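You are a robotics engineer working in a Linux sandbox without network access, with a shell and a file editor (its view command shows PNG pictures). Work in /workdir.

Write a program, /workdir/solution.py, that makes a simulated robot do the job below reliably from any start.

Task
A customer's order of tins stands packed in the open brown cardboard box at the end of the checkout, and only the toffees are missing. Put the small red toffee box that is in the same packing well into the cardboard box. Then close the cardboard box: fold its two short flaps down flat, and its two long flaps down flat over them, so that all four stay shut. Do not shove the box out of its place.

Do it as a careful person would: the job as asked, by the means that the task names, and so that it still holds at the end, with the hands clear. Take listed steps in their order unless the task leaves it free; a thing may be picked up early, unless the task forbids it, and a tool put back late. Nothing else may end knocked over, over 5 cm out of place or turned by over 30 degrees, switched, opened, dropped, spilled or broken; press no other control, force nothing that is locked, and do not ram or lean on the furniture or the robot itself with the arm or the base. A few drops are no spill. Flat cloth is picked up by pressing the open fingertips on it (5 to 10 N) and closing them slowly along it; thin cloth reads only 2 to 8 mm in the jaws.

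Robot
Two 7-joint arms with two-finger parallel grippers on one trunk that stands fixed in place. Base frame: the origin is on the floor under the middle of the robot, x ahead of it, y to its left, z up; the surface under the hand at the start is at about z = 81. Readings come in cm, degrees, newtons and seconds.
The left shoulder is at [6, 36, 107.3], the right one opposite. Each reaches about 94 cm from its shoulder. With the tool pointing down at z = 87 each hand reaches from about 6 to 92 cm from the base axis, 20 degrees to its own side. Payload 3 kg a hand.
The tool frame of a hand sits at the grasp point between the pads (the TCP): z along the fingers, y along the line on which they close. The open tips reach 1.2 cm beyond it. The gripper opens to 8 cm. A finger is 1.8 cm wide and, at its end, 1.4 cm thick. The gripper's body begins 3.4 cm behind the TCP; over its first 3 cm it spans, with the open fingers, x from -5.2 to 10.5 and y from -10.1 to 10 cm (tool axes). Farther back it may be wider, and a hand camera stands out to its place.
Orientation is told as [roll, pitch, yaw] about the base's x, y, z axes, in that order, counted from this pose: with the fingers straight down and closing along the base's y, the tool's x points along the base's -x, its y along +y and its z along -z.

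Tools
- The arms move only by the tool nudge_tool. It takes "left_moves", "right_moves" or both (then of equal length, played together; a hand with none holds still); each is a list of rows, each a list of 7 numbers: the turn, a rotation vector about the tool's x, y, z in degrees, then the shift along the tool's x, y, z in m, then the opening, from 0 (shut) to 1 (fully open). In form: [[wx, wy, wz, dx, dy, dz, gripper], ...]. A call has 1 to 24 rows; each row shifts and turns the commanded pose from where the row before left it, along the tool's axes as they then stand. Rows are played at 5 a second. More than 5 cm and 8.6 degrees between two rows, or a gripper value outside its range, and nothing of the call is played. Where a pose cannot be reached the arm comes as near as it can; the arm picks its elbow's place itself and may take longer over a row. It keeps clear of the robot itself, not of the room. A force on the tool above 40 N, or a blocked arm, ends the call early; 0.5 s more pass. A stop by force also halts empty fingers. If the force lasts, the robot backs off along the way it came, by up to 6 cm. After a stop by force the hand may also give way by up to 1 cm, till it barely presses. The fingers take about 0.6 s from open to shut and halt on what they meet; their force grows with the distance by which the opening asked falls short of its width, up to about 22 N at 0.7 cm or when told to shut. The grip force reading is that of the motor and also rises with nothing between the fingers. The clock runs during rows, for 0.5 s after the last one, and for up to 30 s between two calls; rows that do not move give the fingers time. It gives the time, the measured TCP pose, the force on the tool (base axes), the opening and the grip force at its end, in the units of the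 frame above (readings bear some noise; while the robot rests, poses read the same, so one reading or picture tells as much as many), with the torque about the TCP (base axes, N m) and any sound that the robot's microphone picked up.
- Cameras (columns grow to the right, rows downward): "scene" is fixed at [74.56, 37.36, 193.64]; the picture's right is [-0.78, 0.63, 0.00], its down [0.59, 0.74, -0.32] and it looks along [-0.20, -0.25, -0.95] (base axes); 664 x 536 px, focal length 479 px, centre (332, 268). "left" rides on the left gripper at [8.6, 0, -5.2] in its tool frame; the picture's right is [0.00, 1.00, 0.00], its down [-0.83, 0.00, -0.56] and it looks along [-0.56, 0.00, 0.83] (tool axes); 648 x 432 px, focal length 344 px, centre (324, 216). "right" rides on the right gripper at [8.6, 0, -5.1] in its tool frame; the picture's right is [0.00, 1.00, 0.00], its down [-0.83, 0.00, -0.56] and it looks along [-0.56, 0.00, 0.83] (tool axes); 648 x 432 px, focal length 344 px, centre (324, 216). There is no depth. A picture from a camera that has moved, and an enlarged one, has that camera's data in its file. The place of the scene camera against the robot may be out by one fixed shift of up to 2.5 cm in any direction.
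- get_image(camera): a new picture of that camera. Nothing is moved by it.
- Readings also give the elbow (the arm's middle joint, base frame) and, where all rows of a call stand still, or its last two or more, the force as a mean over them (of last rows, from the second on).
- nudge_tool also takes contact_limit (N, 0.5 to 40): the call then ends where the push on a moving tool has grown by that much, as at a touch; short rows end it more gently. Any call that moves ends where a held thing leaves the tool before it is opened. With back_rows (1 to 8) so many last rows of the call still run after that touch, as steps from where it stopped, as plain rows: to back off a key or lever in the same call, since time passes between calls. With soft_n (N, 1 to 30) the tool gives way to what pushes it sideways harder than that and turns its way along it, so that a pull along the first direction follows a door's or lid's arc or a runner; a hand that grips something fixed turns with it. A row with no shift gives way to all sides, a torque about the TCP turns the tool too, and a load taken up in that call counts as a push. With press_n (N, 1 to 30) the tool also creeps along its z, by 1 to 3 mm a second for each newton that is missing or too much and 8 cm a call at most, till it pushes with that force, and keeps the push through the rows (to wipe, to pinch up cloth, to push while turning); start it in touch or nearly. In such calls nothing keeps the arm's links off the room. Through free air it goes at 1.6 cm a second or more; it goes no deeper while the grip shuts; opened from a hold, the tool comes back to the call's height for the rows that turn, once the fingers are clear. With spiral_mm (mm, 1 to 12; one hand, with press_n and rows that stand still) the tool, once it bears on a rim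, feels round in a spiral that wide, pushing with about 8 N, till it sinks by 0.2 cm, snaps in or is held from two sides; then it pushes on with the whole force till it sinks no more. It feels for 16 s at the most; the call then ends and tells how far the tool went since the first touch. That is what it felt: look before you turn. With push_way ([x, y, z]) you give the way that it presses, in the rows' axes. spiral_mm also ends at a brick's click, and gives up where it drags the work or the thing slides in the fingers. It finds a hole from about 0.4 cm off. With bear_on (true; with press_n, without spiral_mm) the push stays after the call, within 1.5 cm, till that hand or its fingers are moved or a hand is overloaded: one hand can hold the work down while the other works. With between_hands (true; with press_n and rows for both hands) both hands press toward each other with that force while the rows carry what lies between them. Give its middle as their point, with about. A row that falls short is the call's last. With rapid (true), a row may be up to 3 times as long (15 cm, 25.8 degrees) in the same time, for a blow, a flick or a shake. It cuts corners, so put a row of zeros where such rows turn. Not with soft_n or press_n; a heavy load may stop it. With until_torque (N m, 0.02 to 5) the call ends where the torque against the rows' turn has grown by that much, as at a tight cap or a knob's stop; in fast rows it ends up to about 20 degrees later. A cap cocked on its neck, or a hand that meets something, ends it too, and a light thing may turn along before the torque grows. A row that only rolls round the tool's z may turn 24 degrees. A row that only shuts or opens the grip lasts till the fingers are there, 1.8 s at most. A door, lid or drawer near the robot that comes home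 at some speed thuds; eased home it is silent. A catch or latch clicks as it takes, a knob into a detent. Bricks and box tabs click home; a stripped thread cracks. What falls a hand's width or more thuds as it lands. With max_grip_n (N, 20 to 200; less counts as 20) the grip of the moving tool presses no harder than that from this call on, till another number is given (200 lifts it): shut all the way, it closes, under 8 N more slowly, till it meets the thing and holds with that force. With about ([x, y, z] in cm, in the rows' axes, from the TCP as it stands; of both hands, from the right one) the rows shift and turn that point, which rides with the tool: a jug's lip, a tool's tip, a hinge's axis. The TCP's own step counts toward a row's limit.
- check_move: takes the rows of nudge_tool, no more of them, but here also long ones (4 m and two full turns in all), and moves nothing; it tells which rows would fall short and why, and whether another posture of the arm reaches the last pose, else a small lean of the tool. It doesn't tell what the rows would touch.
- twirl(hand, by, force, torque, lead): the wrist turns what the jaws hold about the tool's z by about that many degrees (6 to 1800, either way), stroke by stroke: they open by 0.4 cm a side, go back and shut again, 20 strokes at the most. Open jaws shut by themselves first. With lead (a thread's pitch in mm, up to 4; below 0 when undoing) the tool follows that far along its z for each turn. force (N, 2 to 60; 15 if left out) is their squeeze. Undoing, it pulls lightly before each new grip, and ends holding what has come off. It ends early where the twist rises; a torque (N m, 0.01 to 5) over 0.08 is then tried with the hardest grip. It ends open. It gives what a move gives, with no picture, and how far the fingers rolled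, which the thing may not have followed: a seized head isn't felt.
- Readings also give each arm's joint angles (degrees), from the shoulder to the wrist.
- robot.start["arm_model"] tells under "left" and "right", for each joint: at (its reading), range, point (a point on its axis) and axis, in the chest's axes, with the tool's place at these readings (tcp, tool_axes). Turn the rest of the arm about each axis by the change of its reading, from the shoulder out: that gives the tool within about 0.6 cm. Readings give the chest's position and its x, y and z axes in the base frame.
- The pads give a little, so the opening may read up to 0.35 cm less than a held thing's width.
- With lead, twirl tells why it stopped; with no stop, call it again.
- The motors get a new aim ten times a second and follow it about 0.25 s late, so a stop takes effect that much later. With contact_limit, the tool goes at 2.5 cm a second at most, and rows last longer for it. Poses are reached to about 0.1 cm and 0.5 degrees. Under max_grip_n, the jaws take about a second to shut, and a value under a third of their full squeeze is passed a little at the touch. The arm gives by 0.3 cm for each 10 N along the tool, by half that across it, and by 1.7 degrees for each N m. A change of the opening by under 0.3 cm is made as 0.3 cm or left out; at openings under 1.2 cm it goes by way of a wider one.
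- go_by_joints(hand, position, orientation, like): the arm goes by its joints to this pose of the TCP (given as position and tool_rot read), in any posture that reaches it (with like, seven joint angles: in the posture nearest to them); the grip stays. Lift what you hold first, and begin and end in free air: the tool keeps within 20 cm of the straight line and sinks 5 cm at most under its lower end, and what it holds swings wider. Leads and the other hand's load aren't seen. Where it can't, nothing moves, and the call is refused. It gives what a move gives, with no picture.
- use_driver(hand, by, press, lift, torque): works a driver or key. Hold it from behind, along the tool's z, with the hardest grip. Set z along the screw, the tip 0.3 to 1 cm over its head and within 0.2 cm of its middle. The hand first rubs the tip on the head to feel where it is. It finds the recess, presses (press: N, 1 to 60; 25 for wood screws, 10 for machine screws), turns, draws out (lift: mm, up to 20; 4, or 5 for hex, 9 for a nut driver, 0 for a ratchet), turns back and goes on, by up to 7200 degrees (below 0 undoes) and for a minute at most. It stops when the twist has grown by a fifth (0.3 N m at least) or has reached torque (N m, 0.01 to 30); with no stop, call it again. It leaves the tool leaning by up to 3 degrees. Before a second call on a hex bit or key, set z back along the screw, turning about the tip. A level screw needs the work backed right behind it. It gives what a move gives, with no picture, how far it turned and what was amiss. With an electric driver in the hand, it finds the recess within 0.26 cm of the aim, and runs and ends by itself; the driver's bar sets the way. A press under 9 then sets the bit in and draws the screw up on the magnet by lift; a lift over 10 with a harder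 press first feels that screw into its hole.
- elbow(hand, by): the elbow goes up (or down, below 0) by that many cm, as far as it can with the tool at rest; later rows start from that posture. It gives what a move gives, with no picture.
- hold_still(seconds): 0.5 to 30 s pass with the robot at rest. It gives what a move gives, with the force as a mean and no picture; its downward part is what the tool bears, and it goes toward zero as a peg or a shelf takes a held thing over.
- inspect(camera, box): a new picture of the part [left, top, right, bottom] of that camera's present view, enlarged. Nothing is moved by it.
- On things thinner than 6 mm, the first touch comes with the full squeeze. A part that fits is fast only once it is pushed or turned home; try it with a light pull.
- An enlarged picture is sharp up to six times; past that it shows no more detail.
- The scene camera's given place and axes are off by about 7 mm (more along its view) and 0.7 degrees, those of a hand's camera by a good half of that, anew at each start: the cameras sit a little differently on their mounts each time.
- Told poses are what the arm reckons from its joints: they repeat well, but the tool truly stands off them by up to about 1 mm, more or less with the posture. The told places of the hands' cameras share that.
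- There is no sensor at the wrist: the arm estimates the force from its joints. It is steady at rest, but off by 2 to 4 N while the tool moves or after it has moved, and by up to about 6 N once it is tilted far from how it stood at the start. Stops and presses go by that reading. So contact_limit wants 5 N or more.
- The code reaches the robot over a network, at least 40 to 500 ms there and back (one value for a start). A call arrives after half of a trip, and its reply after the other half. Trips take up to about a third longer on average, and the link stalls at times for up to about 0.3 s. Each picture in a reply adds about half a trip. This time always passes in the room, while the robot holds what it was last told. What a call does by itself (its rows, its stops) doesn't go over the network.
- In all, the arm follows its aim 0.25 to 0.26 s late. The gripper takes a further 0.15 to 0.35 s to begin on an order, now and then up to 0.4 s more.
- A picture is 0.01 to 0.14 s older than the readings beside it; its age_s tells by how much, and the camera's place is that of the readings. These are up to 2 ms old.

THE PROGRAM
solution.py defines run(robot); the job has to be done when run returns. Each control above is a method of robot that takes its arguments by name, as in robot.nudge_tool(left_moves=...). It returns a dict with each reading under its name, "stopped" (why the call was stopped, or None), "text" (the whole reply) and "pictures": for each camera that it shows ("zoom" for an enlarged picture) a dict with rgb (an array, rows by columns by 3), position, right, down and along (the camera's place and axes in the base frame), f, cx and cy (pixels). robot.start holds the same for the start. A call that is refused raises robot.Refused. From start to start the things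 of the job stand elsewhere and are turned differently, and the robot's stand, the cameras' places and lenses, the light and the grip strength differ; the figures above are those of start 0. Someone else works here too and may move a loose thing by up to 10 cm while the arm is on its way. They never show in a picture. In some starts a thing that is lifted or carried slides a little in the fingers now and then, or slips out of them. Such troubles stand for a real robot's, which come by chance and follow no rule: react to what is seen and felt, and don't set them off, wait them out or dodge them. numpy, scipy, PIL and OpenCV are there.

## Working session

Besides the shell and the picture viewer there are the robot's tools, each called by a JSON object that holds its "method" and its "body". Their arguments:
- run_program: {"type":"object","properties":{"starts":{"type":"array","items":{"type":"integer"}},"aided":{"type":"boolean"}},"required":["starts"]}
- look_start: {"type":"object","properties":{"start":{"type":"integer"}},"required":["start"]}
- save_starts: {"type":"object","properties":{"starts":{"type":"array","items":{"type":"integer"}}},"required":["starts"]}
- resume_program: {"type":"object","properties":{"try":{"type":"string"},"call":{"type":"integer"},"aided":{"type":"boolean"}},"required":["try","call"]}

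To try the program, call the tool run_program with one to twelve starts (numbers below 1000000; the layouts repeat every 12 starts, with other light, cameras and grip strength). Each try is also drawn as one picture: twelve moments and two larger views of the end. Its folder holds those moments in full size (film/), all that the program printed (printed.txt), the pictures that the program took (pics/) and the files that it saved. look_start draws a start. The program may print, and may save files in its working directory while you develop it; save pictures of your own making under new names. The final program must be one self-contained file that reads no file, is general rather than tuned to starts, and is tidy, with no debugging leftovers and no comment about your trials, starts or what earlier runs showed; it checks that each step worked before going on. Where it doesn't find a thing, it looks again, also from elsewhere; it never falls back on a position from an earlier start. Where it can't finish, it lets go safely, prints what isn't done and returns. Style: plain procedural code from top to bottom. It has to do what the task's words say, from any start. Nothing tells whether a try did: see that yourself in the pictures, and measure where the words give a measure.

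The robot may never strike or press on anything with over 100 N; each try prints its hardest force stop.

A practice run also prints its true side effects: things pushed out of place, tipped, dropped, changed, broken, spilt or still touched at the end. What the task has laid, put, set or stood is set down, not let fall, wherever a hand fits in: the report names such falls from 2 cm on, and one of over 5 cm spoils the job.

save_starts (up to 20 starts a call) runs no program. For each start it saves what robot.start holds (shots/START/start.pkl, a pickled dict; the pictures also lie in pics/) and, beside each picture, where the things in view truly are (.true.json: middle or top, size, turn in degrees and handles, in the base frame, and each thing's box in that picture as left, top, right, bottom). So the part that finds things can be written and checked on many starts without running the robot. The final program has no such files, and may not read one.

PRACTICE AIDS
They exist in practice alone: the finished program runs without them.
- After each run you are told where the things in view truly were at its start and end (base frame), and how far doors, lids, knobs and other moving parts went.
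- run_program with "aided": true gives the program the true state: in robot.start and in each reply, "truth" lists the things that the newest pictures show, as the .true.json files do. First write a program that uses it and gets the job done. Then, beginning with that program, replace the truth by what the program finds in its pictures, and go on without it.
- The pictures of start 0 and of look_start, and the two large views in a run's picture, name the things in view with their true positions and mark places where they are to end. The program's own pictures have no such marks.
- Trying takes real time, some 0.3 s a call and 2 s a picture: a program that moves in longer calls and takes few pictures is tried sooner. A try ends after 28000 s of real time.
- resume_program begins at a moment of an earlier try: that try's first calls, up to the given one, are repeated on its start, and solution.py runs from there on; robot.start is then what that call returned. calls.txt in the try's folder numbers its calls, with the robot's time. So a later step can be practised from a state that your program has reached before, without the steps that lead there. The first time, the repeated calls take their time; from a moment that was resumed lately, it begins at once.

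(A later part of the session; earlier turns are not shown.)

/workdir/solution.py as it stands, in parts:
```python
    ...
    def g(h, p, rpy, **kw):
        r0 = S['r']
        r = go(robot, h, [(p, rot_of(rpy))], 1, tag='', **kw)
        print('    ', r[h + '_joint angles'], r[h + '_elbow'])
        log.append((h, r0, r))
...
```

{"method": "run_program", "body": {"starts": [0], "aided": true}}

```text
start 0: the program ran to its end; ended at 41 s after 23 calls; force stops 0; side effects: none; picture: runs/004_start0/film.png
truly, at the start (base frame, cm): toffee box middle [62.0, 2.0, 87.0], turned 153.0 degrees; cardboard box middle [66.1, 27.3, 92.3], turned 2.0 degrees; sixth cardboard box right flap middle [85.4, 28.0, 110.6], turned to 5.0 degrees (shut -90.0, open 60.0); sixth cardboard box left flap middle [46.6, 26.6, 110.5], turned to 7.0 degrees (shut -90.0, open 60.0); sixth cardboard box front flap middle [66.7, 12.9, 111.0], turned to 6.0 degrees (shut -90.0, open 60.0); sixth cardboard box back flap middle [65.6, 41.5, 111.0], turned to 4.0 degrees (shut -90.0, open 60.0)
truly, at the end (base frame, cm): toffee box middle [62.0, 2.0, 87.0], turned 153.0 degrees; cardboard box middle [66.1, 27.3, 92.3], turned 2.0 degrees; sixth cardboard box right flap middle [85.4, 28.0, 110.6], turned to 5.0 degrees (shut -90.0, open 60.0); sixth cardboard box left flap middle [46.6, 26.6, 110.5], turned to 7.0 degrees (shut -90.0, open 60.0); sixth cardboard box front flap middle [66.7, 12.9, 111.0], turned to 6.0 degrees (shut -90.0, open 60.0); sixth cardboard box back flap middle [65.6, 41.5, 111.0], turned to 4.0 degrees (shut -90.0, open 60.0)
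truly, parts that move: sixth cardboard box right flap turns from -90 (shut) to 60 (open) degrees: 5 at the start, 5 to 5 on the way, 5 at the end; sixth cardboard box left flap turns from -90 (shut) to 60 (open) degrees: 7 at the start, 7 to 7 on the way, 7 at the end; sixth cardboard box front flap turns from -90 (shut) to 60 (open) degrees: 6 at the start, 6 to 6 on the way, 6 at the end; sixth cardboard box back flap turns from -90 (shut) to 60 (open) degrees: 4 at the start, 4 to 4 on the way, 4 at the end
, -0.3] w 7.99 {'right': 5.0, 'left': 7.0, 'front': 6.0, 'back': 4.0} [66.1, 27.3, 92.3] 2.0 
     [92.7, 36.8, -102.5, 94.3, 11.3, 89.2, -10.4] [13.2, 18.12, 133.71]
 t 28.7 left [ 44.98  44.93 135.04] err [-0.02 -0.07  0.04] [ 0.   0.  -0.1] F [0.2, -0.5, -0.4] w 7.99 {'right': 5.0, 'left': 7.0, 'front': 6.0, 'back': 4.0} [66.1, 27.3, 92.3] 2.0 
     [109.2, 32.4, -143.2, 99.7, 19.5, 106.2, -33.0] [6.9, 23.71, 137.5]
t: 34.7
left_position: [55.01, 40.02, 135.05]
left_tool_rot: [-0.2, -0.2, -0.1]
left_wrist_force: [0.2, -0.4, 0.5]
left_moment: [0.04, -0.03, -0.02]
left_width: 7.99
left_grip_force: 0.1
left_joint angles: [-48.7, -9.0, 38.5, 84.7, 5.9, 102.2, -9.4]
left_elbow: [10.8, 33.69, 139.49]
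right_position: [40.85, -4.23, 137.71]
right_tool_rot: [0.0, 0.0, 0.1]
right_wrist_force: [-0.2, -0.3, -0.8]
right_moment: [-0.01, -0.1, -0.14]
right_width: 7.99
right_grip_force: 0.1
right_joint angles: [35.8, -7.9, 5.8, 81.6, 0.8, 106.3, 41.6]
right_elbow: [8.6, -33.1, 139.68]
chest position: [0.0, 0.0, 107.31]
chest axes: [[1.0, 0.0, 0.0], [0.0, 1.0, 0.0], [0.0, 0.0, 1.0]]
 t 35.7 left [ 54.93  40.03 129.94] err [-0.07  0.03 -0.06] [ 0.1  0.3 -0.1] F [-0.8, -1.0, 0.4] w 7.99 {'right': 5.0, 'left': 7.0, 'front': 6.0, 'back': 4.0} [66.1, 27.3, 92.3] 2.0 
     [-47.7, -12.9, 36.8, 96.0, 7.6, 94.7, -11.2] [9.19, 32.2, 139.59]
 t 36.8 left [ 55.08  39.96 122.04] err [ 0.08 -0.04  0.04] [ 0.1 -0.3  0.3] F [-1.7, -1.7, 1.0] w 7.99 {'right': 5.0, 'left': 7.0, 'front': 6.0, 'back': 4.0} [66.1, 27.3, 92.3] 2.0 
     [-48.8, -16.6, 38.2, 110.5, 10.3, 82.6, -12.8] [7.99, 30.5, 139.4]
 t 38.2 left [ 55.08  40.08 135.  ] err [0.08 0.08 0.  ] [ 0.1  0.1 -0.1] F [0.5, -2.3, 0.0] w 7.99 {'right': 5.0, 'left': 7.0, 'front': 6.0, 'back': 4.0} [66.1, 27.3, 92.3] 2.0 
     [-47.8, -8.5, 38.0, 84.3, 5.2, 102.4, -9.0] [11.0, 33.89, 139.49]
 t 40.5 right [ 45.02  -4.99 145.05] err [0.02 0.01 0.05] [  0.1  -9.9 -50.3] F [-0.3, 0.3, -0.2] w 7.99 {'right': 5.0, 'left': 7.0, 'front': 6.0, 'back': 4.0} [66.1, 27.3, 92.3] 2.0 
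     [37.2, 11.3, 9.0, 44.0, -14.2, 125.0, 88.1] [16.51, -26.39, 136.7]
[('toffee box', [62.0, 2.0, 87.0], [8.0, 3.2, 12.0], 153.0), ('cardboard box', [66.1, 27.3, 92.3], [37.8, 27.8, 22.7], 2.0), ('sixth cardboard box right flap', [85.4, 28.0, 110.6], None, None), ('sixth cardboard box left flap', [46.6, 26.6, 110.5], None, None), ('sixth cardboard box front flap', [66.7, 12.9, 111.0], None, None), ('sixth cardboard box back flap', [65.6, 41.5, 111.0], None, None)]
```

```bash
cd /workdir; cat runs/004_start0/printed.txt | sed "s/{'right.*//" | cut -c1-200 | grep -v '^chest\|moment\|grip_force\|^right_' | head -42; ls runs/004_start0 ; cd runs/004_start0/pics; python3 -c "
import cv2,glob,numpy as np
fs=[f for f in sorted(glob.glob('*.png')) if not f.startswith('000')]
print(fs)
ims=[cv2.imread(f) for f in fs]
ims=[cv2.resize(i,(648,432)) if 'scene' in f else i[::-1,::-1] for i,f in zip(ims,fs)]
cv2.imwrite('/workdir/dev/a.png',np.vstack([np.hstack(ims[:2]),np.hstack(ims[2:4])]))
"
```

```text
 t 2.6 left [ 44.89  30.82 153.94] err [-0.11  0.82 -1.06] [ -0.1  -9.6 -57.2] F [0.6, 0.5, -1.1] w 7.99 
     [2.9, 7.5, -2.0, 28.9, 12.4, 137.6, -46.7] [18.31, 35.7, 137.6]
[('toffee box', [62.0, 2.0, 87.0], [8.0, 3.2, 12.0], 153.0), ('cardboard box', [66.1, 27.3, 92.3], [37.8, 27.8, 22.7], 2.0), ('sixth cardboard box right flap', [85.4, 28.0, 110.6], None, None), ('sixt
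 t 5.0 left [ 44.87  30.02 155.  ] err [-0.13  0.02  0.  ] [ -0.2 -10.1  -0.2] F [-0.6, -1.2, 1.0] w 7.99 
     [9.7, 4.2, 0.2, 32.8, -2.0, 133.0, 8.2] [16.41, 34.19, 138.19]
 t 7.3 left [ 60.01  30.12 135.04] err [0.01 0.12 0.04] [0.2 0.3 0.1] F [-1.6, -1.1, -0.2] w 7.99 
     [7.6, 4.2, -1.4, 71.4, 0.0, 104.7, 6.3] [16.51, 34.79, 138.21]
 t 9.2 left [ 59.96  10.02 134.94] err [-0.04  0.02 -0.06] [ 0.1 -0.4 -0.3] F [0.3, -0.1, 0.1] w 7.99 
     [20.8, 18.4, 7.4, 51.6, -2.7, 109.8, 26.6] [22.19, 28.7, 134.71]
 t 11.4 left [ 59.99   9.9  135.01] err [-0.01 -0.1   0.01] [ 0.2  0.  60.2] F [-1.0, -0.1, -1.1] w 7.99 
     [24.9, 19.4, 1.4, 49.8, -0.5, 111.0, 86.2] [22.5, 28.09, 134.4]
 t 13.3 left [ 59.99  30.01 134.96] err [-0.01  0.01 -0.04] [ 0.   0.3 59.8] F [1.5, -0.8, 0.5] w 7.99 
     [12.0, 3.8, -6.3, 72.0, 0.7, 104.2, 65.8] [16.2, 34.69, 138.31]
 t 15.5 left [ 60.02  30.05 134.94] err [ 0.02  0.05 -0.06] [-0.   0.2  0.3] F [-0.3, -0.9, 0.7] w 7.99 
     [10.3, 4.0, -4.4, 71.8, 0.4, 104.5, 6.3] [16.41, 34.8, 138.19]
 t 17.7 left [ 79.94  29.96 130.1 ] err [-0.06 -0.04  0.1 ] [  0.3 -50.1  -0.2] F [0.8, -0.8, -1.0] w 7.99 
     [9.6, 9.6, -5.1, 93.0, -6.7, 27.6, 9.5] [19.31, 34.52, 137.08]
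 t 20.2 left [ 59.99  30.04 134.99] err [-0.01  0.04 -0.01] [-0.2 -0.2 -0.1] F [0.6, -1.9, 0.5] w 7.99 
     [9.4, 3.6, -3.4, 72.3, 0.4, 103.9, 6.0] [16.21, 34.8, 138.3]
 t 21.6 left [ 60.07  29.98 135.02] err [ 0.07 -0.02  0.02] [25.1  0.2  0. ] F [0.1, -1.2, 1.6] w 7.99 
     [16.2, 6.7, 0.4, 70.3, -25.5, 108.9, 9.5] [17.41, 32.6, 137.7]
t: 24.5
left_position: [60.06, 30.06, 134.94]
left_tool_rot: [24.9, 0.2, -0.1]
left_wrist_force: [0.4, 0.2, 1.3]
left_width: 7.99
left_joint angles: [79.7, 33.0, -96.2, 71.7, 9.2, 104.8, -12.7]
left_elbow: [17.02, 21.18, 134.3]
 t 25.4 left [ 60.01  29.96 135.04] err [ 0.01 -0.04  0.04] [24.9  0.2  0. ] F [0.0, 0.3, 0.7] w 7.99 
     [79.7, 33.0, -96.0, 71.5, 9.0, 105.1, -12.6] [17.03, 21.3, 134.3]
 t 26.6 left [ 60.04  30.08 124.94] err [ 0.04  0.08 -0.06] [25.  -0.3  0.1] F [0.4, 1.4, -0.3] w 7.99 
     [92.7, 36.8, -102.5, 94.3, 11.3, 89.2, -10.4] [13.2, 18.12, 133.71]
 t 28.7 left [ 44.98  44.93 135.04] err [-0.02 -0.07  0.04] [ 0.   0.  -0.1] F [0.2, -0.5, -0.4] w 7.99 
     [109.2, 32.4, -143.2, 99.7, 19.5, 106.2, -33.0] [6.9, 23.71, 137.5]
t: 34.7
left_position: [55.01, 40.02, 135.05]
left_tool_rot: [-0.2, -0.2, -0.1]
left_wrist_force: [0.2, -0.4, 0.5]
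left_width: 7.99
left_joint angles: [-48.7, -9.0, 38.5, 84.7, 5.9, 102.2, -9.4]
left_elbow: [10.8, 33.69, 139.49]
 t 35.7 left [ 54.93  40.03 129.94] err [-0.07  0.03 -0.06] [ 0.1  0.3 -0.1] F [-0.8, -1.0, 0.4] w 7.99 
calls.txt
film
film.png
log.pkl
pics
printed.txt
solution.py
['002_left.png', '005_left.png', '014_scene.png', '029_right.png']
```

View /workdir/dev/a.png

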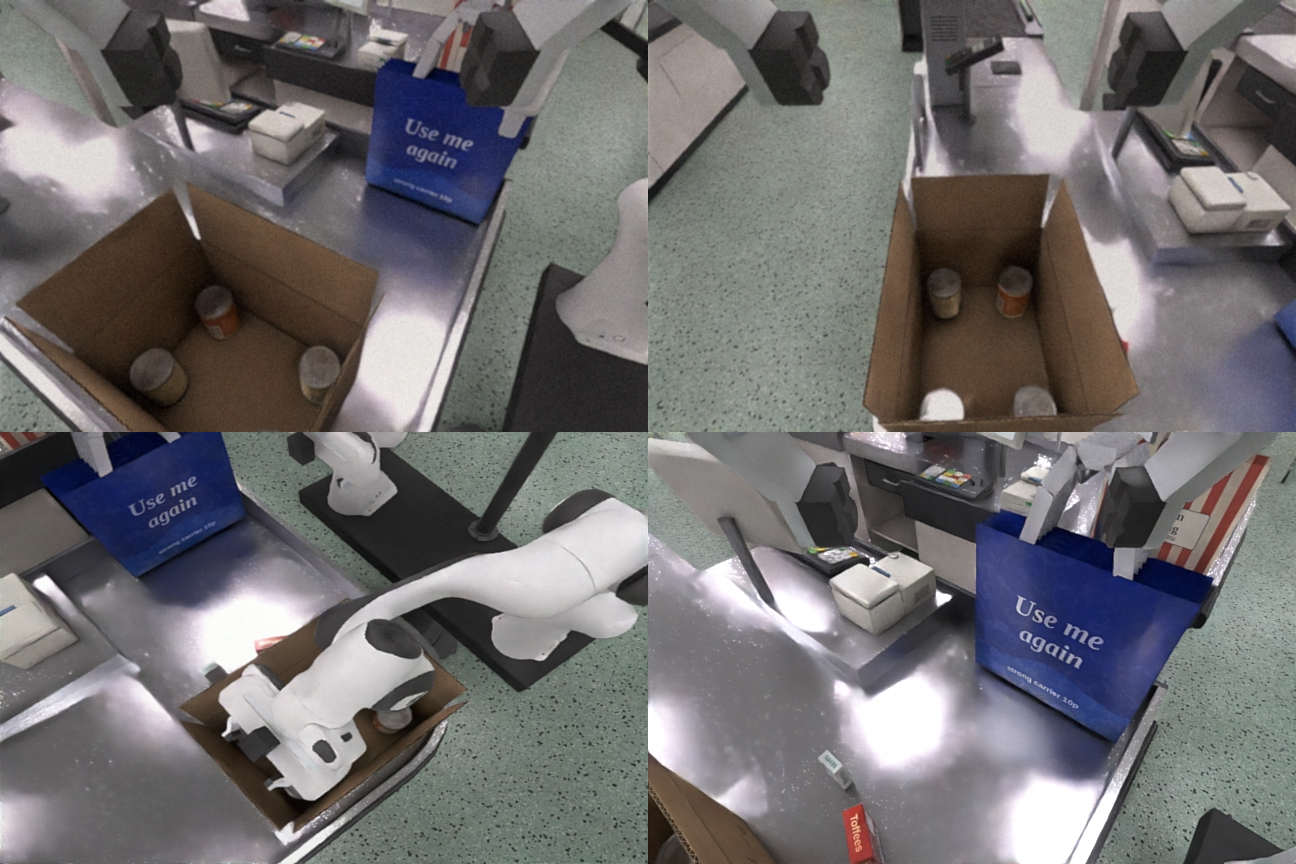

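```bash
cd /workdir; cat > dev/kin.py <<'E'
import numpy as np
from scipy.spatial.transform import Rotation as Rot
DOWN = np.diag([-1., 1., -1.])
def rot_of(rpy): return Rot.from_euler('xyz', rpy, degrees=True).as_matrix() @ DOWN
def unit(v): return np.asarray(v,float)/np.linalg.norm(v)
def make_arm(start, hand):
    m = start['arm_model'][hand]
    chest = np.array(start['chest position'])
    P = np.array(m['point']) + chest; A = np.array([unit(a) for a in m['axis']])
    return dict(at=np.array(m['at']), lim=np.array(m['range']), P=P, A=A, tcp=np.array(m['tcp']) + chest, R=np.array(m['tool_axes']).T, side=1 if hand=='left' else -1)
def fk(arm, q):
    R=np.eye(3); t=np.zeros(3); Rs=[];ts=[];P=[];A=[]
    for i in range(7):
        P.append(R@arm['P'][i]+t); A.append(R@arm['A'][i])
        Ri=Rot.from_rotvec(arm['A'][i]*(q[i]-arm['at'][i]),degrees=True).as_matrix()
        t=t+R@(arm['P'][i]-Ri@arm['P'][i]); R=R@Ri
        Rs.append(R);ts.append(t)
    return R@arm['tcp']+t, R@arm['R'], np.array(P), np.array(A), Rs, ts
def ik(arm,q,p,R,W=np.ones(7)):
    q=np.array(q,float)
    for it in range(30):
        p0,R0,P,A,_,_=fk(arm,q)
        e=np.r_[(p-p0)/100,Rot.from_matrix(R@R0.T).as_rotvec()]
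        if np.abs(e).max()<1e-5: break
        J=np.vstack([np.cross(A,(p0-P)/100).T,A.T])
        q+=np.degrees(W*(J.T@np.linalg.solve((J*W)@J.T+1e-5*np.eye(6),e)))
    return q
E
cat > dev/t1.py <<'E'
import pickle,sys
sys.path.insert(0,'dev')
from kin import *
np.set_printoptions(precision=1, suppress=True, linewidth=160)
log=pickle.load(open('runs/004_start0/log.pkl','rb'))
st=log[0][1]
for h,r0,r1 in log:
    arm=make_arm(st,h)
    q=np.array(r0[h+'_joint angles']); q1=np.array(r1[h+'_joint angles'])
    p0,R0=fk(arm,q)[:2]; p1,R1=fk(arm,q1)[:2]
    w=Rot.from_matrix(R1@R0.T).as_rotvec()
    for s in np.linspace(0,1,20):
        q=ik(arm,q,p0+s*(p1-p0),Rot.from_rotvec(s*w).as_matrix()@R0)
    print(h,'fkerr',np.round(p1-r1[h+'_position'],2),'true',q1,'diff',q-q1, 'elbow', fk(arm,q)[2][3]-r1[h+'_elbow'])
E
python3 dev/t1.py
```

```text
left fkerr [ 0. -0.  0.] true [  2.9   7.5  -2.   28.9  12.4 137.6 -46.7] diff [-0.1 -0.   0.2  0.1 -0.1 -0.   0. ] elbow [-0. -0. -0.]
left fkerr [-0. -0.  0.] true [  9.7   4.2   0.2  32.8  -2.  133.    8.2] diff [-0. -0.  0.  0. -0. -0.  0.] elbow [-0. -0.  0.]
left fkerr [ 0. -0. -0.] true [  7.6   4.2  -1.4  71.4   0.  104.7   6.3] diff [ 0.2  0.  -0.2  0.   0.  -0.  -0. ] elbow [-0.  0.  0.]
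left fkerr [-0.  -0.   0.1] true [ 20.8  18.4   7.4  51.6  -2.7 109.8  26.6] diff [ 0.2 -0.  -0.2  0.   0.1 -0.  -0. ] elbow [ 0. -0.  0.]
left fkerr [-0. -0. -0.] true [ 24.9  19.4   1.4  49.8  -0.5 111.   86.2] diff [-0.  0.  0. -0. -0.  0.  0.] elbow [-0.  0. -0.]
left fkerr [0.  0.1 0.1] true [ 12.    3.8  -6.3  72.    0.7 104.2  65.8] diff [ 0.3  0.  -0.4  0.   0.   0.  -0. ] elbow [ 0.  0. -0.]
left fkerr [-0.   0.1  0. ] true [ 10.3   4.   -4.4  71.8   0.4 104.5   6.3] diff [ 0.4  0.  -0.4 -0.   0.   0.  -0. ] elbow [-0.1 -0.1  0.1]
left fkerr [-0.   0.   0.1] true [ 9.6  9.6 -5.1 93.  -6.7 27.6  9.5] diff [ 0.3  0.  -0.4  0.   0.1 -0.  -0.1] elbow [-0.  -0.1  0. ]
left fkerr [0. 0. 0.] true [  9.4   3.6  -3.4  72.3   0.4 103.9   6. ] diff [ 0.5  0.  -0.5  0.   0.   0.  -0. ] elbow [-0.1 -0.   0. ]
left fkerr [ 0. -0.  0.] true [ 16.2   6.7   0.4  70.3 -25.5 108.9   9.5] diff [ 0.1 -0.  -0.1  0.   0.  -0.  -0. ] elbow [-0.  0.  0.]
left fkerr [ 0.  -0.  -0.1] true [ 79.7  33.  -96.   71.5   9.  105.1 -12.6] diff [-0.   0.1 -0.1 -0.   0.1  0.  -0.1] elbow [ 0.  -0.1 -0. ]
left fkerr [0. 0. 0.] true [  92.7   36.8 -102.5   94.3   11.3   89.2  -10.4] diff [ 0.2 -0.6  0.2  0.  -0.6 -0.1  0.4] elbow [-0.   0.2  0.1]
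left fkerr [0.  0.  0.1] true [ 109.2   32.4 -143.2   99.7   19.5  106.2  -33. ] diff [ 1.1 -0.4 -0.5  0.  -0.5 -0.2  0.5] elbow [-0.2  0.2  0.1]
left fkerr [ 0. -0. -0.] true [-47.7 -12.9  36.8  96.    7.6  94.7 -11.2] diff [-0.8 -0.1  0.6 -0.   0.2  0.  -0.2] elbow [ 0.1 -0.1 -0. ]
left fkerr [-0. -0. -0.] true [-48.8 -16.6  38.2 110.5  10.3  82.6 -12.8] diff [ 1.8  0.4 -1.5  0.  -0.6 -0.1  0.5] elbow [-0.1  0.3  0.1]
left fkerr [-0.   0.1  0.1] true [-47.8  -8.5  38.   84.3   5.2 102.4  -9. ] diff [-2.  -0.2  1.7 -0.   0.4  0.  -0.3] elbow [-0.  -0.2  0. ]
right fkerr [-0. -0.  0.] true [ 37.2  11.3   9.   44.  -14.2 125.   88.1] diff [ 0.6 -0.  -0.8  0.   0.2 -0.  -0.1] elbow [-0.  0.  0.]
```

```bash
cd /workdir; cat > dev/kin2.py <<'E'
import numpy as np
from scipy.spatial.transform import Rotation as Rot
DOWN = np.diag([-1., 1., -1.])
UP = np.array([0., 0., 1.])
def rot_of(rpy): return Rot.from_euler('xyz', rpy, degrees=True).as_matrix() @ DOWN
def unit(v):
    v = np.asarray(v, float)
    return v / np.linalg.norm(v, axis=-1, keepdims=True)
def turn(axis, deg): return Rot.from_rotvec(np.multiply.outer(deg, unit(axis)), degrees=True).as_matrix()
def apply(R, v): return np.einsum('...ij,...j->...i', R, v)
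def make_arm(start, hand):
    m = start['arm_model'][hand]
    chest = np.array(start['chest position'])
    U, _, V = np.linalg.svd(np.array(m['tool_axes']).T)
    return dict(at=np.array(m['at']), range=np.array(m['range']), points=np.array(m['point']) + chest, axes=unit(m['axis']),
                tcp=np.array(m['tcp']) + chest, R=U @ V, side=1 if hand == 'left' else -1)
def forward(arm, Q):
    R = np.tile(np.eye(3), (len(Q), 1, 1)); t = np.zeros((len(Q), 3)); points = []; axes = []
    for i in range(7):
        points.append(R @ arm['points'][i] + t); axes.append(R @ arm['axes'][i])
        R = R @ turn(arm['axes'][i], Q[:, i] - arm['at'][i])
        t = points[-1] - R @ arm['points'][i]
    return R @ arm['tcp'] + t, R @ arm['R'], np.stack(points, 1), np.stack(axes, 1)
def follow(arm, Q, p, R, rounds=25):
    Q = np.array(Q, float)
    for k in range(rounds + 1):
        p0, R0, points, axes = forward(arm, Q)
        e = np.hstack([(p - p0) / 100, Rot.from_matrix(R @ R0.transpose(0, 2, 1)).as_rotvec()])
        miss = np.maximum(np.linalg.norm(e[:, :3], axis=1) * 100, np.linalg.norm(e[:, 3:], axis=1) * 20)
        if k == rounds or miss.max() < 0.02: break
        J = np.concatenate([np.cross(axes, (p0[:, None] - points) / 100), axes], 2)
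        dq = np.degrees(apply(J, np.linalg.solve(J.transpose(0, 2, 1) @ J + 2e-4 * np.eye(6), e[..., None])[..., 0]))
        Q += dq / np.maximum(1, np.abs(dq).max(1, keepdims=True) / 20)
    return Q, miss
HAND = np.array([[0, y, z, 2.5] for y in np.linspace(-7.8, 7.8, 9) for z in (-6.0, -9.5)]
   + [[0, y, -4.9, 1.3] for y in (-9, 9)] + [[0, y, -12, 2.6] for y in (-7, 7)]
   + [[-3.8, 0, z, 1.9] for z in (-5.5, -7.3)] + [[9.2, 0, -6, 2.2], [6, 0, -7.4, 1.5]]
   + [[0, 0, z, 4.7] for z in (-13.5, -18.5, -24.2)])
def body(arm, Q):
    p, R, P, A = forward(arm, Q)
    wrist, elbow, shoulder = P[:, 4], P[:, 3], P[:, 0]
    f = -arm['side'] * A[:, 4]; b = -arm['side'] * A[:, 5]
    parts = [(wrist - a * f + c * b, r) for a, c, r in [(0, -0.5, 5.2), (0, 4, 5.2), (0, 8, 5.2), (6, 7.7, 4.7), (12, 6, 4.7), (17, 4, 5), (7, 2.5, 4.5), (14, 1, 5), (22, 0, 5.8), (29, 0, 5.8)]]
    parts += [(elbow + c * A[:, 3], 5.8) for c in (-5.5, 0, 5.5)]
    parts += [(shoulder + s * (P[:, 2] - shoulder), 6) for s in (0.45, 0.75)]
    C = np.concatenate([p[:, None] + HAND[:, :3] @ R.transpose(0, 2, 1), np.stack([c for c, r in parts], 1)], 1)
    return C, np.r_[HAND[:, 3], [r for c, r in parts]]
def gap(C, r, blocks):
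    best = np.full(C.shape[:-1], np.inf)
    for centre, R, half in blocks:
        d = np.abs((C - centre) @ R) - half
        best = np.minimum(best, np.linalg.norm(np.maximum(d, 0), axis=-1) + np.minimum(d.max(-1), 0))
    return best - r
E
cat > dev/t2.py <<'E'
import pickle,sys,json,cv2
sys.path.insert(0,'dev')
from kin2 import *
def draw(im,cam,C,r,col=(0,255,0)):
    for c,rr in zip(C,r):
        d=c-cam['position']; z=d@cam['along']
        cv2.circle(im,(int(cam['cx']+cam['f']*(d@cam['right'])/z),int(cam['cy']+cam['f']*(d@cam['down'])/z)),int(cam['f']*rr/z),col,1)
st=pickle.load(open('shots/0/start.pkl','rb'))
cam={k:np.array(v) for k,v in json.load(open('runs/004_start0/pics/014_scene.json')).items()}
im=cv2.imread('runs/004_start0/pics/014_scene.png')
C,r=body(make_arm(st,'left'),np.array([[9.6, 9.6, -5.1, 93.0, -6.7, 27.6, 9.5]]))
draw(im,cam,C[0],r)
ims=[im]
for i in (7,4):
    st=pickle.load(open(f'shots/{i}/start.pkl','rb')); cam=st['pictures']['scene']; im=cam['rgb'][:,:,::-1].copy()
    for h in ('left','right'):
        C,r=body(make_arm(st,h),np.array([st[h+'_joint angles']])); draw(im,cam,C[0],r)
    ims.append(im)
cv2.imwrite('dev/a.png',np.hstack(ims))
E
python3 dev/t2.py
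```

```text
(no output)
```

View /workdir/dev/a.png

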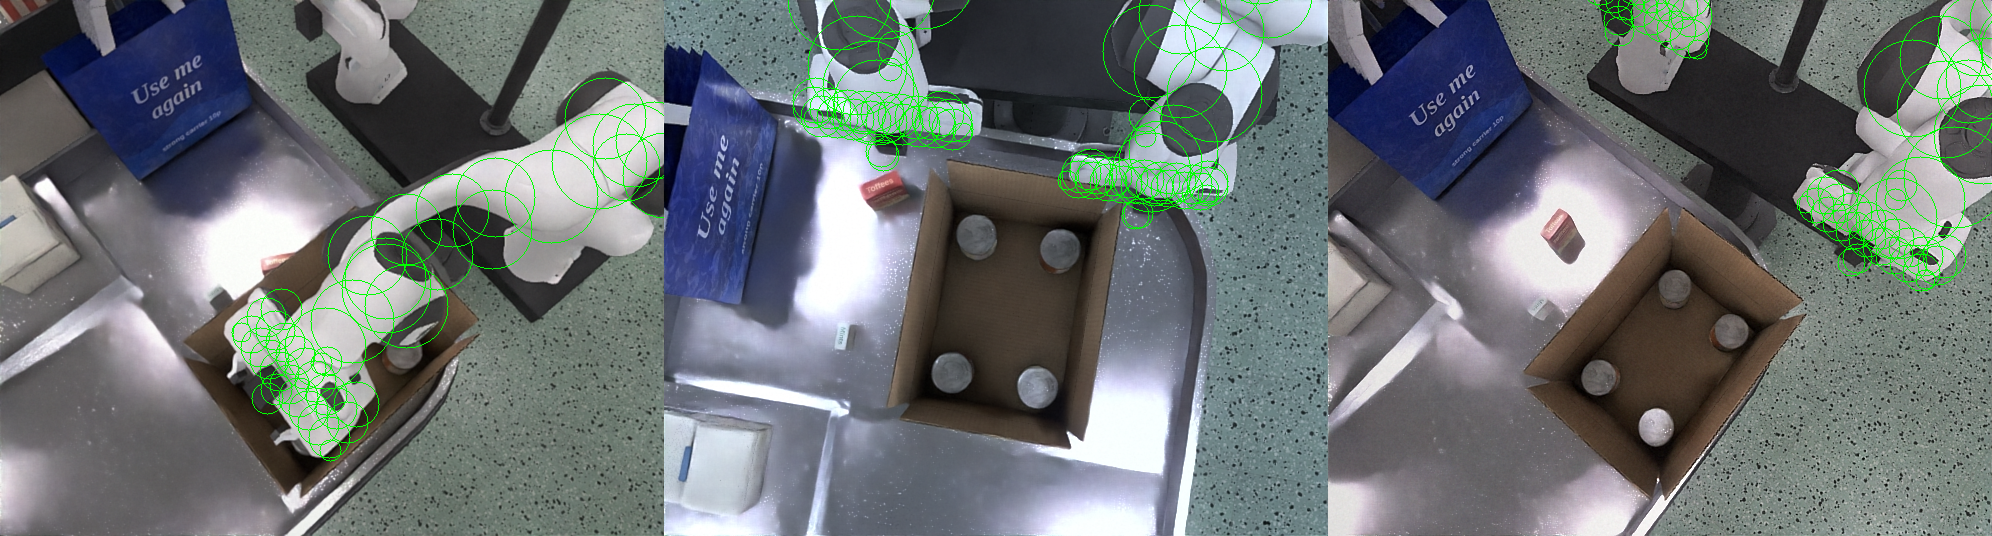

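```bash
cd /workdir; cat > dev/common.py <<'E'
import pickle, json, numpy as np
def load(i):
    s=pickle.load(open(f'/workdir/shots/{i}/start.pkl','rb'))
    th={}
    for c in ['scene','left','right']:
        for t in json.load(open(f'/workdir/shots/{i}/pics/000_{c}.true.json'))['things']: th[t['name']]=t
    a=np.array(th['sixth cardboard box right flap']['pivot']); b=np.array(th['sixth cardboard box left flap']['pivot'])
    yaw=np.degrees(np.arctan2(*(a-b)[1::-1]))
    c=th['cardboard box']['centre']; t=th['toffee box']
    return s, np.array([c[0],c[1],yaw]), np.array([*t['centre'][:2],t['yaw']])
E
cat > dev/t3.py <<'E'
import sys,time,itertools
sys.path.insert(0,'dev')
from kin2 import *
from common import load
np.set_printoptions(precision=1, suppress=True, linewidth=160)
def blocks_of(b,ang=(7,5,6,4)):
    R=turn(UP,b[2]); c=np.array([b[0],b[1],81.]); out=[]
    for (o,d,w),a in zip([(-R[:,0],18.7,13.6),(R[:,0],18.7,13.6),(-R[:,1],13.7,18.8),(R[:,1],13.7,18.8)],ang):
        t=np.cross(UP,o)
        out.append((c+o*d+UP*11.5,np.column_stack([o,t,UP]),np.array([.2,w,11.5])))
        u=np.sin(np.radians(a))*o+np.cos(np.radians(a))*UP
        out.append((c+o*d+UP*23+u*6.9,np.column_stack([np.cross(t,u),t,u]),np.array([.2,w,6.9])))
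    for sx in (-1,1):
        for sy in (-1,1): out.append((c+R@[13*sx,8*sy,6.1],R,np.array([3.6,3.6,5.5])))
    return out
def seeds(arm,p,sw):
    S=arm['points'][0]; h=np.degrees(np.arctan2(p[:,1]-S[1],p[:,0]-S[0]))*-arm['side']
    Q=np.zeros((len(p),7)); Q[:,0]=h-sw; Q[:,2]=sw; Q[:,1]=30; Q[:,3]=90; Q[:,5]=60
    return Q
def solve(arm,p,R,sw):
    Q=seeds(arm,p,sw)
    p0,R0,P,A=forward(arm,Q)
    w=Rot.from_matrix(R@R0.transpose(0,2,1)).as_rotvec(degrees=True)
    Q[:,6]+=(w*A[:,6]).sum(1)
    Q[:,6]=(Q[:,6]+225)%360-225
    Q,miss=follow(arm,Q,p,R)
    ok=(miss<0.1)&((Q>arm['range'][:,0]+3)&(Q<arm['range'][:,1]-3)).all(1)&(Q[:,3]>33)
    return Q,ok
for i in range(12):
    s,b,t=load(i); B=blocks_of(b)
    for h in ('right','left'):
        arm=make_arm(s,h)
        tilts=[-30,-20,-10,0,10,20,30]
        G=np.array(list(itertools.product(tilts,[0,180],[-60,-30,0,30,60])),float)
        R=turn(UP,t[2]+G[:,1])@turn([0,1,0],G[:,0])@DOWN; p=np.tile([t[0],t[1],91.5],(len(G),1))
        Q,ok=solve(arm,p,R,G[:,2]); C,r=body(arm,Q); g=np.where(ok,gap(C,r,B).min(1),-9)
        pick=[g[G[:,0]==a].max() for a in tilts]
        G=np.array(list(itertools.product(tilts,range(0,360,30),[-40,0,40],[-6,-3,0,3,6,9],[-3,0,3])),float)
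        R=turn(UP,b[2]+G[:,1])@turn([0,1,0],G[:,0])@DOWN; p=np.array([b[0],b[1],92.1])+np.c_[G[:,3:5],0*G[:,0]]@turn(UP,b[2]).T
        Q,ok=solve(arm,p,R,G[:,2]); C,r=body(arm,Q); g=np.where(ok,gap(C,r,B).min(1),-9)
        place=[g[G[:,0]==a].max() for a in tilts]
        print(i,h,b,'pick',np.array(pick),'place',np.array(place),G[g.argmax()], flush=True)
E
time python3 dev/t3.py
```

```text
0 right [66.1 27.3  2.1] pick [3.3 2.9 2.4 1.9 2.4 2.9 3.3] place [-3.4 -3.8 -3.8 -9.  -3.7 -3.9 -3.4] [-30.  30.  40.  -6.  -3.]
0 left [66.1 27.3  2.1] pick [1.3 2.9 2.4 1.9 2.4 2.9 1.6] place [2.8 2.6 2.8 2.6 3.  3.2 2.9] [20.  0. 40.  0.  0.]
1 right [67.4  9.1 -5.1] pick [1.6 1.4 1.3 1.1 1.3 1.4 1.6] place [-2.6 -1.8 -1.9 -2.9 -1.9 -1.8 -2.5] [ 20.   0. -40.  -6.  -3.]
1 left [67.4  9.1 -5.1] pick [-0.1 -0.1  0.5  1.1  0.4 -0.1 -0.1] place [1.2 1.2 1.  0.1 1.  1.7 1.3] [20. 30.  0.  0.  0.]
2 right [65.7 14.3 -5.2] pick [13.3 12.8 12.1 11.5 12.1 12.8 13.3] place [-2.8 -2.2 -2.4 -2.9 -2.4 -2.3 -2.7] [-20. 150. -40.  -6.  -3.]
2 left [65.7 14.3 -5.2] pick [5.  5.1 4.8 4.4 4.7 5.  4.9] place [2.4 2.6 2.  1.5 2.2 2.6 2.6] [30. 30.  0. -3. -3.]
3 right [67.6 16.7  4.9] pick [13.1 12.  11.   9.5  5.6  7.   8.6] place [-2.5 -2.8 -3.1 -3.7 -3.2 -2.8 -2.6] [-30.  30. -40.  -6.  -3.]
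3 left [67.6 16.7  4.9] pick [-1.7  0.6  7.6  4.8  5.6  7.   8.6] place [2.4 2.6 2.  1.4 2.1 2.6 2.4] [-20. 180.   0.   0.   0.]
4 right [70.9 18.1 -4.1] pick [15.  15.  14.9 14.8 14.9 15.  15. ] place [-3.3 -3.4 -3.2 -3.4 -3.6 -3.4 -3.4] [-10.  60. -40.   0.  -3.]
4 left [70.9 18.1 -4.1] pick [14.4 14.3 12.4  9.5 12.4 14.3 14.4] place [ 1.   0.8  0.6 -0.3  0.7  1.3  1.2] [20. 30.  0.  0.  0.]
5 right [70.4  6.6 -6.7] pick [ 5.8  4.7  3.6  2.3 -1.8 -0.4  1.2] place [-2.8 -2.  -2.3 -3.1 -2.3 -2.  -2.7] [-20. 120.   0.  -6.   0.]
5 left [70.4  6.6 -6.7] pick [ 5.8  4.7  3.6  2.3 -1.7 -0.4  1.2] place [-0.3 -0.1 -0.5 -1.3 -0.5 -0.1 -0.3] [20.  0.  0. -3.  3.]
6 right [64.   1.6 -1.4] pick [16.5 13.3 10.9  9.4 10.8 12.2 13.8] place [0.6 0.8 0.7 0.  0.7 0.9 0.6] [20.  0.  0. -3.  0.]
6 left [64.   1.6 -1.4] pick [ 1.5  1.2 -9.  -9.  -9.  -3.3 -3. ] place [1.8 1.6 1.3 0.4 1.3 1.6 1.8] [30.  0.  0. -6.  0.]
7 right [64.3 -4.4 -4. ] pick [9.2 8.4 7.6 6.7 6.3 6.9 7.8] place [1.8 2.  1.6 1.1 1.6 2.  1.8] [20.  0.  0. -3.  0.]
7 left [64.3 -4.4 -4. ] pick [2.1 2.8 4.2 3.7 4.3 2.8 2.1] place [-0.1  0.3 -0.2 -1.2 -0.2  0.3 -0.1] [-20. 210.   0.  -3.  -3.]
8 right [ 63.7 -10.2  -6.7] pick [6.1 5.2 4.4 2.4 0.2 1.3 2.5] place [2.9 2.9 2.7 2.1 2.7 3.  3. ] [30.  0.  0. -6.  0.]
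8 left [ 63.7 -10.2  -6.7] pick [6.1 5.2 3.1 0.5 0.2 1.3 2.5] place [-0.9 -1.1 -1.5 -2.3 -1.5 -1.  -1. ] [-30. 210. -40.  -6.   0.]
9 right [72.7  1.  -4. ] pick [ 5.9  4.8  2.8  1.1 -0.8  0.5  2. ] place [-1.9 -1.9 -2.2 -3.1 -2.2 -1.9 -1.7] [ 30. 330. -40.  -6.   0.]
9 left [72.7  1.  -4. ] pick [-4.9 -4.7 -4.1 -9.  -4.1 -4.7 -4.9] place [-1.7 -1.2 -1.8 -2.9 -1.8 -1.2 -1.7] [ 20.  60. -40.  -6.   3.]
10 right [68.6 16.6 -2.8] pick [14.2 13.5 12.7 11.9 11.6 12.5 13.6] place [-3.1 -3.  -3.  -3.3 -3.1 -3.  -3.2] [ 20. 300. -40.  -6.   0.]
10 left [68.6 16.6 -2.8] pick [ 9.9 12.3 11.   9.4 11.1 12.1  9.7] place [1.7 1.8 1.4 0.6 1.4 2.2 1.8] [20. 30.  0.  0.  0.]
11 right [67.5 23.   3.8] pick [12.5 11.4 10.3  8.9  5.   6.3  7.9] place [-3.2 -3.1 -3.3 -3.6 -3.5 -3.1 -3.2] [-20. 120. -40.  -6.   0.]
11 left [67.5 23.   3.8] pick [7.5 6.4 5.4 3.8 5.  6.3 7.9] place [2.6 2.6 2.3 1.8 2.5 2.9 2.8] [20.  0.  0.  0.  0.]
real	0m27.342s
user	0m26.402s
sys	0m0.973s
```

```bash
cd /workdir; sed -n '1,/^for i in range(12)/p' dev/t3.py | head -n -1 > dev/t3lib.py; cat > dev/t4.py <<'E'
exec(open('dev/t3lib.py').read())
for i in range(12):
    s,b,t=load(i)
    for h in ('right','left'):
        arm=make_arm(s,h)
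        tilts=[0,10,20,30]
        G=np.array(list(itertools.product(tilts,range(0,360,30),[-60,-30,0,30],[-9,-6,-3,0,3],[-6,-3,0,3,6])),float)
        G=G[(np.abs(G[:,3])<5)|(np.abs(G[:,4])<4)&(np.abs(G[:,3])<7)|(G[:,4]==0)]
        R=turn(UP,b[2]+G[:,1])@turn([0,1,0],G[:,0])@DOWN; p=np.array([b[0],b[1],92.1])+np.c_[G[:,3:5],0*G[:,0]]@turn(UP,b[2]).T
        Q,ok=solve(arm,p,R,G[:,2]); C,r=body(arm,Q)
        out=f'{i} {h} {b}'
        side=(7,5,55,4) if h=='right' else (7,5,6,55)
        for name,ang in [('near',(55,5,6,4)),('side',side),('both',(55,)+side[1:])]:
            g=np.where(ok,gap(C,r,blocks_of(b,ang)).min(1),-9)
            out+=f' {name} {np.array([g[G[:,0]==a].max() for a in tilts])}'
        print(out,G[g.argmax()], flush=True)
E
time python3 dev/t4.py
```

```text
0 right [66.1 27.3  2.1] near [-9.  -0.2 -2.2 -3.2] side [-9.  -1.9 -2.2 -1.6] both [-9.   2.1  1.2  0. ] [ 10. 300. -30.  -6.  -3.]
0 left [66.1 27.3  2.1] near [4.  3.4 3.2 3.2] side [1.2 3.  3.2 3.2] both [4.  3.4 3.4 3.3] [ 0. 60. 30.  3.  3.]
1 right [67.4  9.1 -5.1] near [3.  2.9 2.6 0.3] side [0.8 2.1 1.5 1.8] both [4.  3.4 3.2 3.1] [  0. 300.   0.   3.  -3.]
1 left [67.4  9.1 -5.1] near [4.  3.4 3.2 3.2] side [-0.1  1.1  1.7  1.6] both [4.  3.4 3.4 3.3] [ 0. 60. 30.  3.  3.]
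2 right [65.7 14.3 -5.2] near [2.  1.5 1.3 0.3] side [1.1 1.4 1.8 1.5] both [4.  3.4 3.2 2.6] [  0. 300. -60.   3.  -3.]
2 left [65.7 14.3 -5.2] near [4.  3.4 3.2 3.2] side [0.7 2.2 2.6 2.6] both [4.  3.4 3.4 3.3] [ 0. 60.  0.  3.  3.]
3 right [67.6 16.7  4.9] near [2.1 2.2 1.7 0.4] side [-2.1 -0.7  0.  -0.6] both [4.  3.4 2.7 2.3] [  0. 240.   0.  -3.  -3.]
3 left [67.6 16.7  4.9] near [4.  3.4 3.2 3.2] side [0.5 2.2 2.7 2.5] both [4.  3.4 3.4 3.3] [ 0. 60.  0.  3.  3.]
4 right [70.9 18.1 -4.1] near [ 0.6  0.8 -0.3 -2. ] side [-3.2 -0.6 -0.6 -1.1] both [2.4 2.9 2.5 1.3] [ 10. 300.   0.  -6.   0.]
4 left [70.9 18.1 -4.1] near [4.  3.4 3.2 3. ] side [-0.5  0.7  1.3  1.2] both [4.  3.4 3.4 3.3] [ 0. 60.  0.  3.  3.]
5 right [70.4  6.6 -6.7] near [2.5 2.6 2.2 0.3] side [0.2 1.7 1.3 1.7] both [4.  3.4 3.2 2.6] [  0. 300. -30.   3.  -3.]
5 left [70.4  6.6 -6.7] near [4.  3.4 3.2 3.1] side [-1.2 -0.4 -0.1  0. ] both [4.  3.4 3.4 3.3] [  0.  60. -60.   3.   3.]
6 right [64.   1.6 -1.4] near [3.5 3.4 3.2 3.1] side [0.6 2.3 3.2 3.2] both [4.  3.4 3.4 3.3] [  0. 300. -60.   3.  -3.]
6 left [64.   1.6 -1.4] near [3.9 3.4 3.2 3.2] side [0.3 1.9 2.6 2.6] both [4.  3.4 3.4 3.3] [  0.  60. -30.   3.   3.]
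7 right [64.3 -4.4 -4. ] near [3.8 3.4 3.2 3.2] side [0.9 2.8 3.2 3.2] both [4.  3.4 3.4 3.3] [ 0. 60.  0.  3.  3.]
7 left [64.3 -4.4 -4. ] near [3.5 3.4 3.2 3. ] side [-0.2  0.8  2.2  2. ] both [4.  3.4 3.4 3.3] [ 0. 60. 30.  3.  3.]
8 right [ 63.7 -10.2  -6.7] near [4.  3.4 3.2 3.2] side [1.2 3.2 3.2 3.2] both [4.  3.4 3.4 3.3] [ 0. 60. 30.  3.  3.]
8 left [ 63.7 -10.2  -6.7] near [3.5 3.4 3.2 2.3] side [-0.7  0.1  0.8  1.3] both [4.  3.4 3.4 3.3] [  0.  60. -60.   3.   3.]
9 right [72.7  1.  -4. ] near [3.5 3.2 2.9 2.1] side [-1.  -0.4  0.8  0.7] both [4.  3.4 3.4 3. ] [  0. 120.   0.  -3.   3.]
9 left [72.7  1.  -4. ] near [3.5 3.4 3.2 2.6] side [-2.4 -1.6 -1.1 -0.8] both [4.  3.4 3.4 3.3] [  0.  60. -30.   3.   3.]
10 right [68.6 16.6 -2.8] near [ 1.4  0.8 -0.4 -1.7] side [-0.4 -0.4  0.4 -0.4] both [4.  2.9 2.7 2.2] [  0. 240.   0.  -3.  -3.]
10 left [68.6 16.6 -2.8] near [4.  3.4 3.2 3.2] side [0.2 1.4 2.2 1.9] both [4.  3.4 3.4 3.3] [  0.  60. -30.   3.   3.]
11 right [67.5 23.   3.8] near [ 0.6  0.8 -0.8 -1.5] side [-3.5 -1.8 -1.5 -1.4] both [2.2 2.6 2.4 1. ] [ 10. 300. -30.  -6.  -3.]
11 left [67.5 23.   3.8] near [4.  3.4 3.2 3.2] side [0.8 2.5 2.9 2.8] both [4.  3.4 3.4 3.3] [  0.  60. -30.   3.   3.]
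real	0m33.779s
user	0m32.526s
sys	0m1.347s
```

{"method": "save_starts", "body": {"starts": [12,13,14,15,16,17,18,19,20,21,22,23,24,25,26,27,28,29,30,31]}}

```text
shots/12: start.pkl, pics/000_scene.true.json, pics/000_right.true.json, pics/000_left.true.json
shots/13: start.pkl, pics/000_scene.true.json, pics/000_right.true.json, pics/000_left.true.json
shots/14: start.pkl, pics/000_scene.true.json, pics/000_right.true.json, pics/000_left.true.json
shots/15: start.pkl, pics/000_scene.true.json, pics/000_right.true.json, pics/000_left.true.json
shots/16: start.pkl, pics/000_scene.true.json, pics/000_right.true.json, pics/000_left.true.json
shots/17: start.pkl, pics/000_scene.true.json, pics/000_right.true.json, pics/000_left.true.json
shots/18: start.pkl, pics/000_scene.true.json, pics/000_right.true.json, pics/000_left.true.json
shots/19: start.pkl, pics/000_scene.true.json, pics/000_right.true.json, pics/000_left.true.json
shots/20: start.pkl, pics/000_scene.true.json, pics/000_right.true.json, pics/000_left.true.json
shots/21: start.pkl, pics/000_scene.true.json, pics/000_right.true.json, pics/000_left.true.json
shots/22: start.pkl, pics/000_scene.true.json, pics/000_right.true.json, pics/000_left.true.json
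shots/23: start.pkl, pics/000_scene.true.json, pics/000_right.true.json, pics/000_left.true.json
shots/24: start.pkl, pics/000_scene.true.json, pics/000_right.true.json, pics/000_left.true.json
shots/25: start.pkl, pics/000_scene.true.json, pics/000_right.true.json, pics/000_left.true.json
shots/26: start.pkl, pics/000_scene.true.json, pics/000_right.true.json, pics/000_left.true.json
shots/27: start.pkl, pics/000_scene.true.json, pics/000_right.true.json, pics/000_left.true.json
shots/28: start.pkl, pics/000_scene.true.json, pics/000_right.true.json, pics/000_left.true.json
shots/29: start.pkl, pics/000_scene.true.json, pics/000_right.true.json, pics/000_left.true.json
shots/30: start.pkl, pics/000_scene.true.json, pics/000_right.true.json, pics/000_left.true.json
shots/31: start.pkl, pics/000_scene.true.json, pics/000_right.true.json, pics/000_left.true.json
```

```bash
cd /workdir; cat > dev/t5.py <<'E'
import sys,json,cv2
sys.path.insert(0,'dev')
from kin2 import *
from common import load
np.set_printoptions(precision=1, suppress=True, linewidth=160)
def ray(c,u,v): return unit(np.array(c['along'])+(u-c['cx'])/c['f']*np.array(c['right'])+(v-c['cy'])/c['f']*np.array(c['down']))
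def onz(c,u,v,z): d=ray(c,u,v); return np.array(c['position'])+d*(z-c['position'][2])/d[2]
def tri(obs):
    A=0;b=0
    for c,u,v in obs:
        d=ray(c,u,v); M=np.eye(3)-np.outer(d,d); A=A+M; b=b+M@np.array(c['position'])
    return np.linalg.solve(A,b)
L=json.load(open('runs/004_start0/pics/002_left.json')); Rr=json.load(open('runs/004_start0/pics/029_right.json'))
s,b,t=load(0); Sc=s['pictures']['scene']; R0=s['pictures']['right']
l=lambda u,v:(L,647-u,431-v); r=lambda u,v:(Rr,647-(u-648),431-(v-432))
print('foot far',tri([l(366,186),r(975,660),(Sc,138,178)]))
print('foot near',tri([l(479,225),r(1117,742),(Sc,250,105)]))
print('top far',tri([l(373,79),r(975,523),(Sc,43,57)]))
print('top near',tri([l(533,110),r(1210,597)]))
print('handle',tri([l(462,4),r(1090,440)]))
print('mints top',tri([r(829,762),(R0,331,251)]))
print('rim', tri([l(503,178),r(1155,686)]))
ims=[]
for i in range(6,12):
    s,b,t=load(i); ims.append(cv2.resize(s['pictures']['right']['rgb'][::-1,::-1,::-1],(486,324),interpolation=cv2.INTER_AREA))
cv2.imwrite('dev/a.png',np.vstack([np.hstack(ims[:3]),np.hstack(ims[3:])]))
E
python3 dev/t5.py
```

```text
foot far [ 75.4 -43.5  81.8]
foot near [ 38.3 -45.6  80.8]
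top far [ 76.7 -45.9 118.9]
top near [ 37.9 -64.2 110. ]
handle [ 60.3 -48.5 135.2]
mints top [75.6 -3.  91.4]
rim [ 37.7 -55.2  92.5]
```

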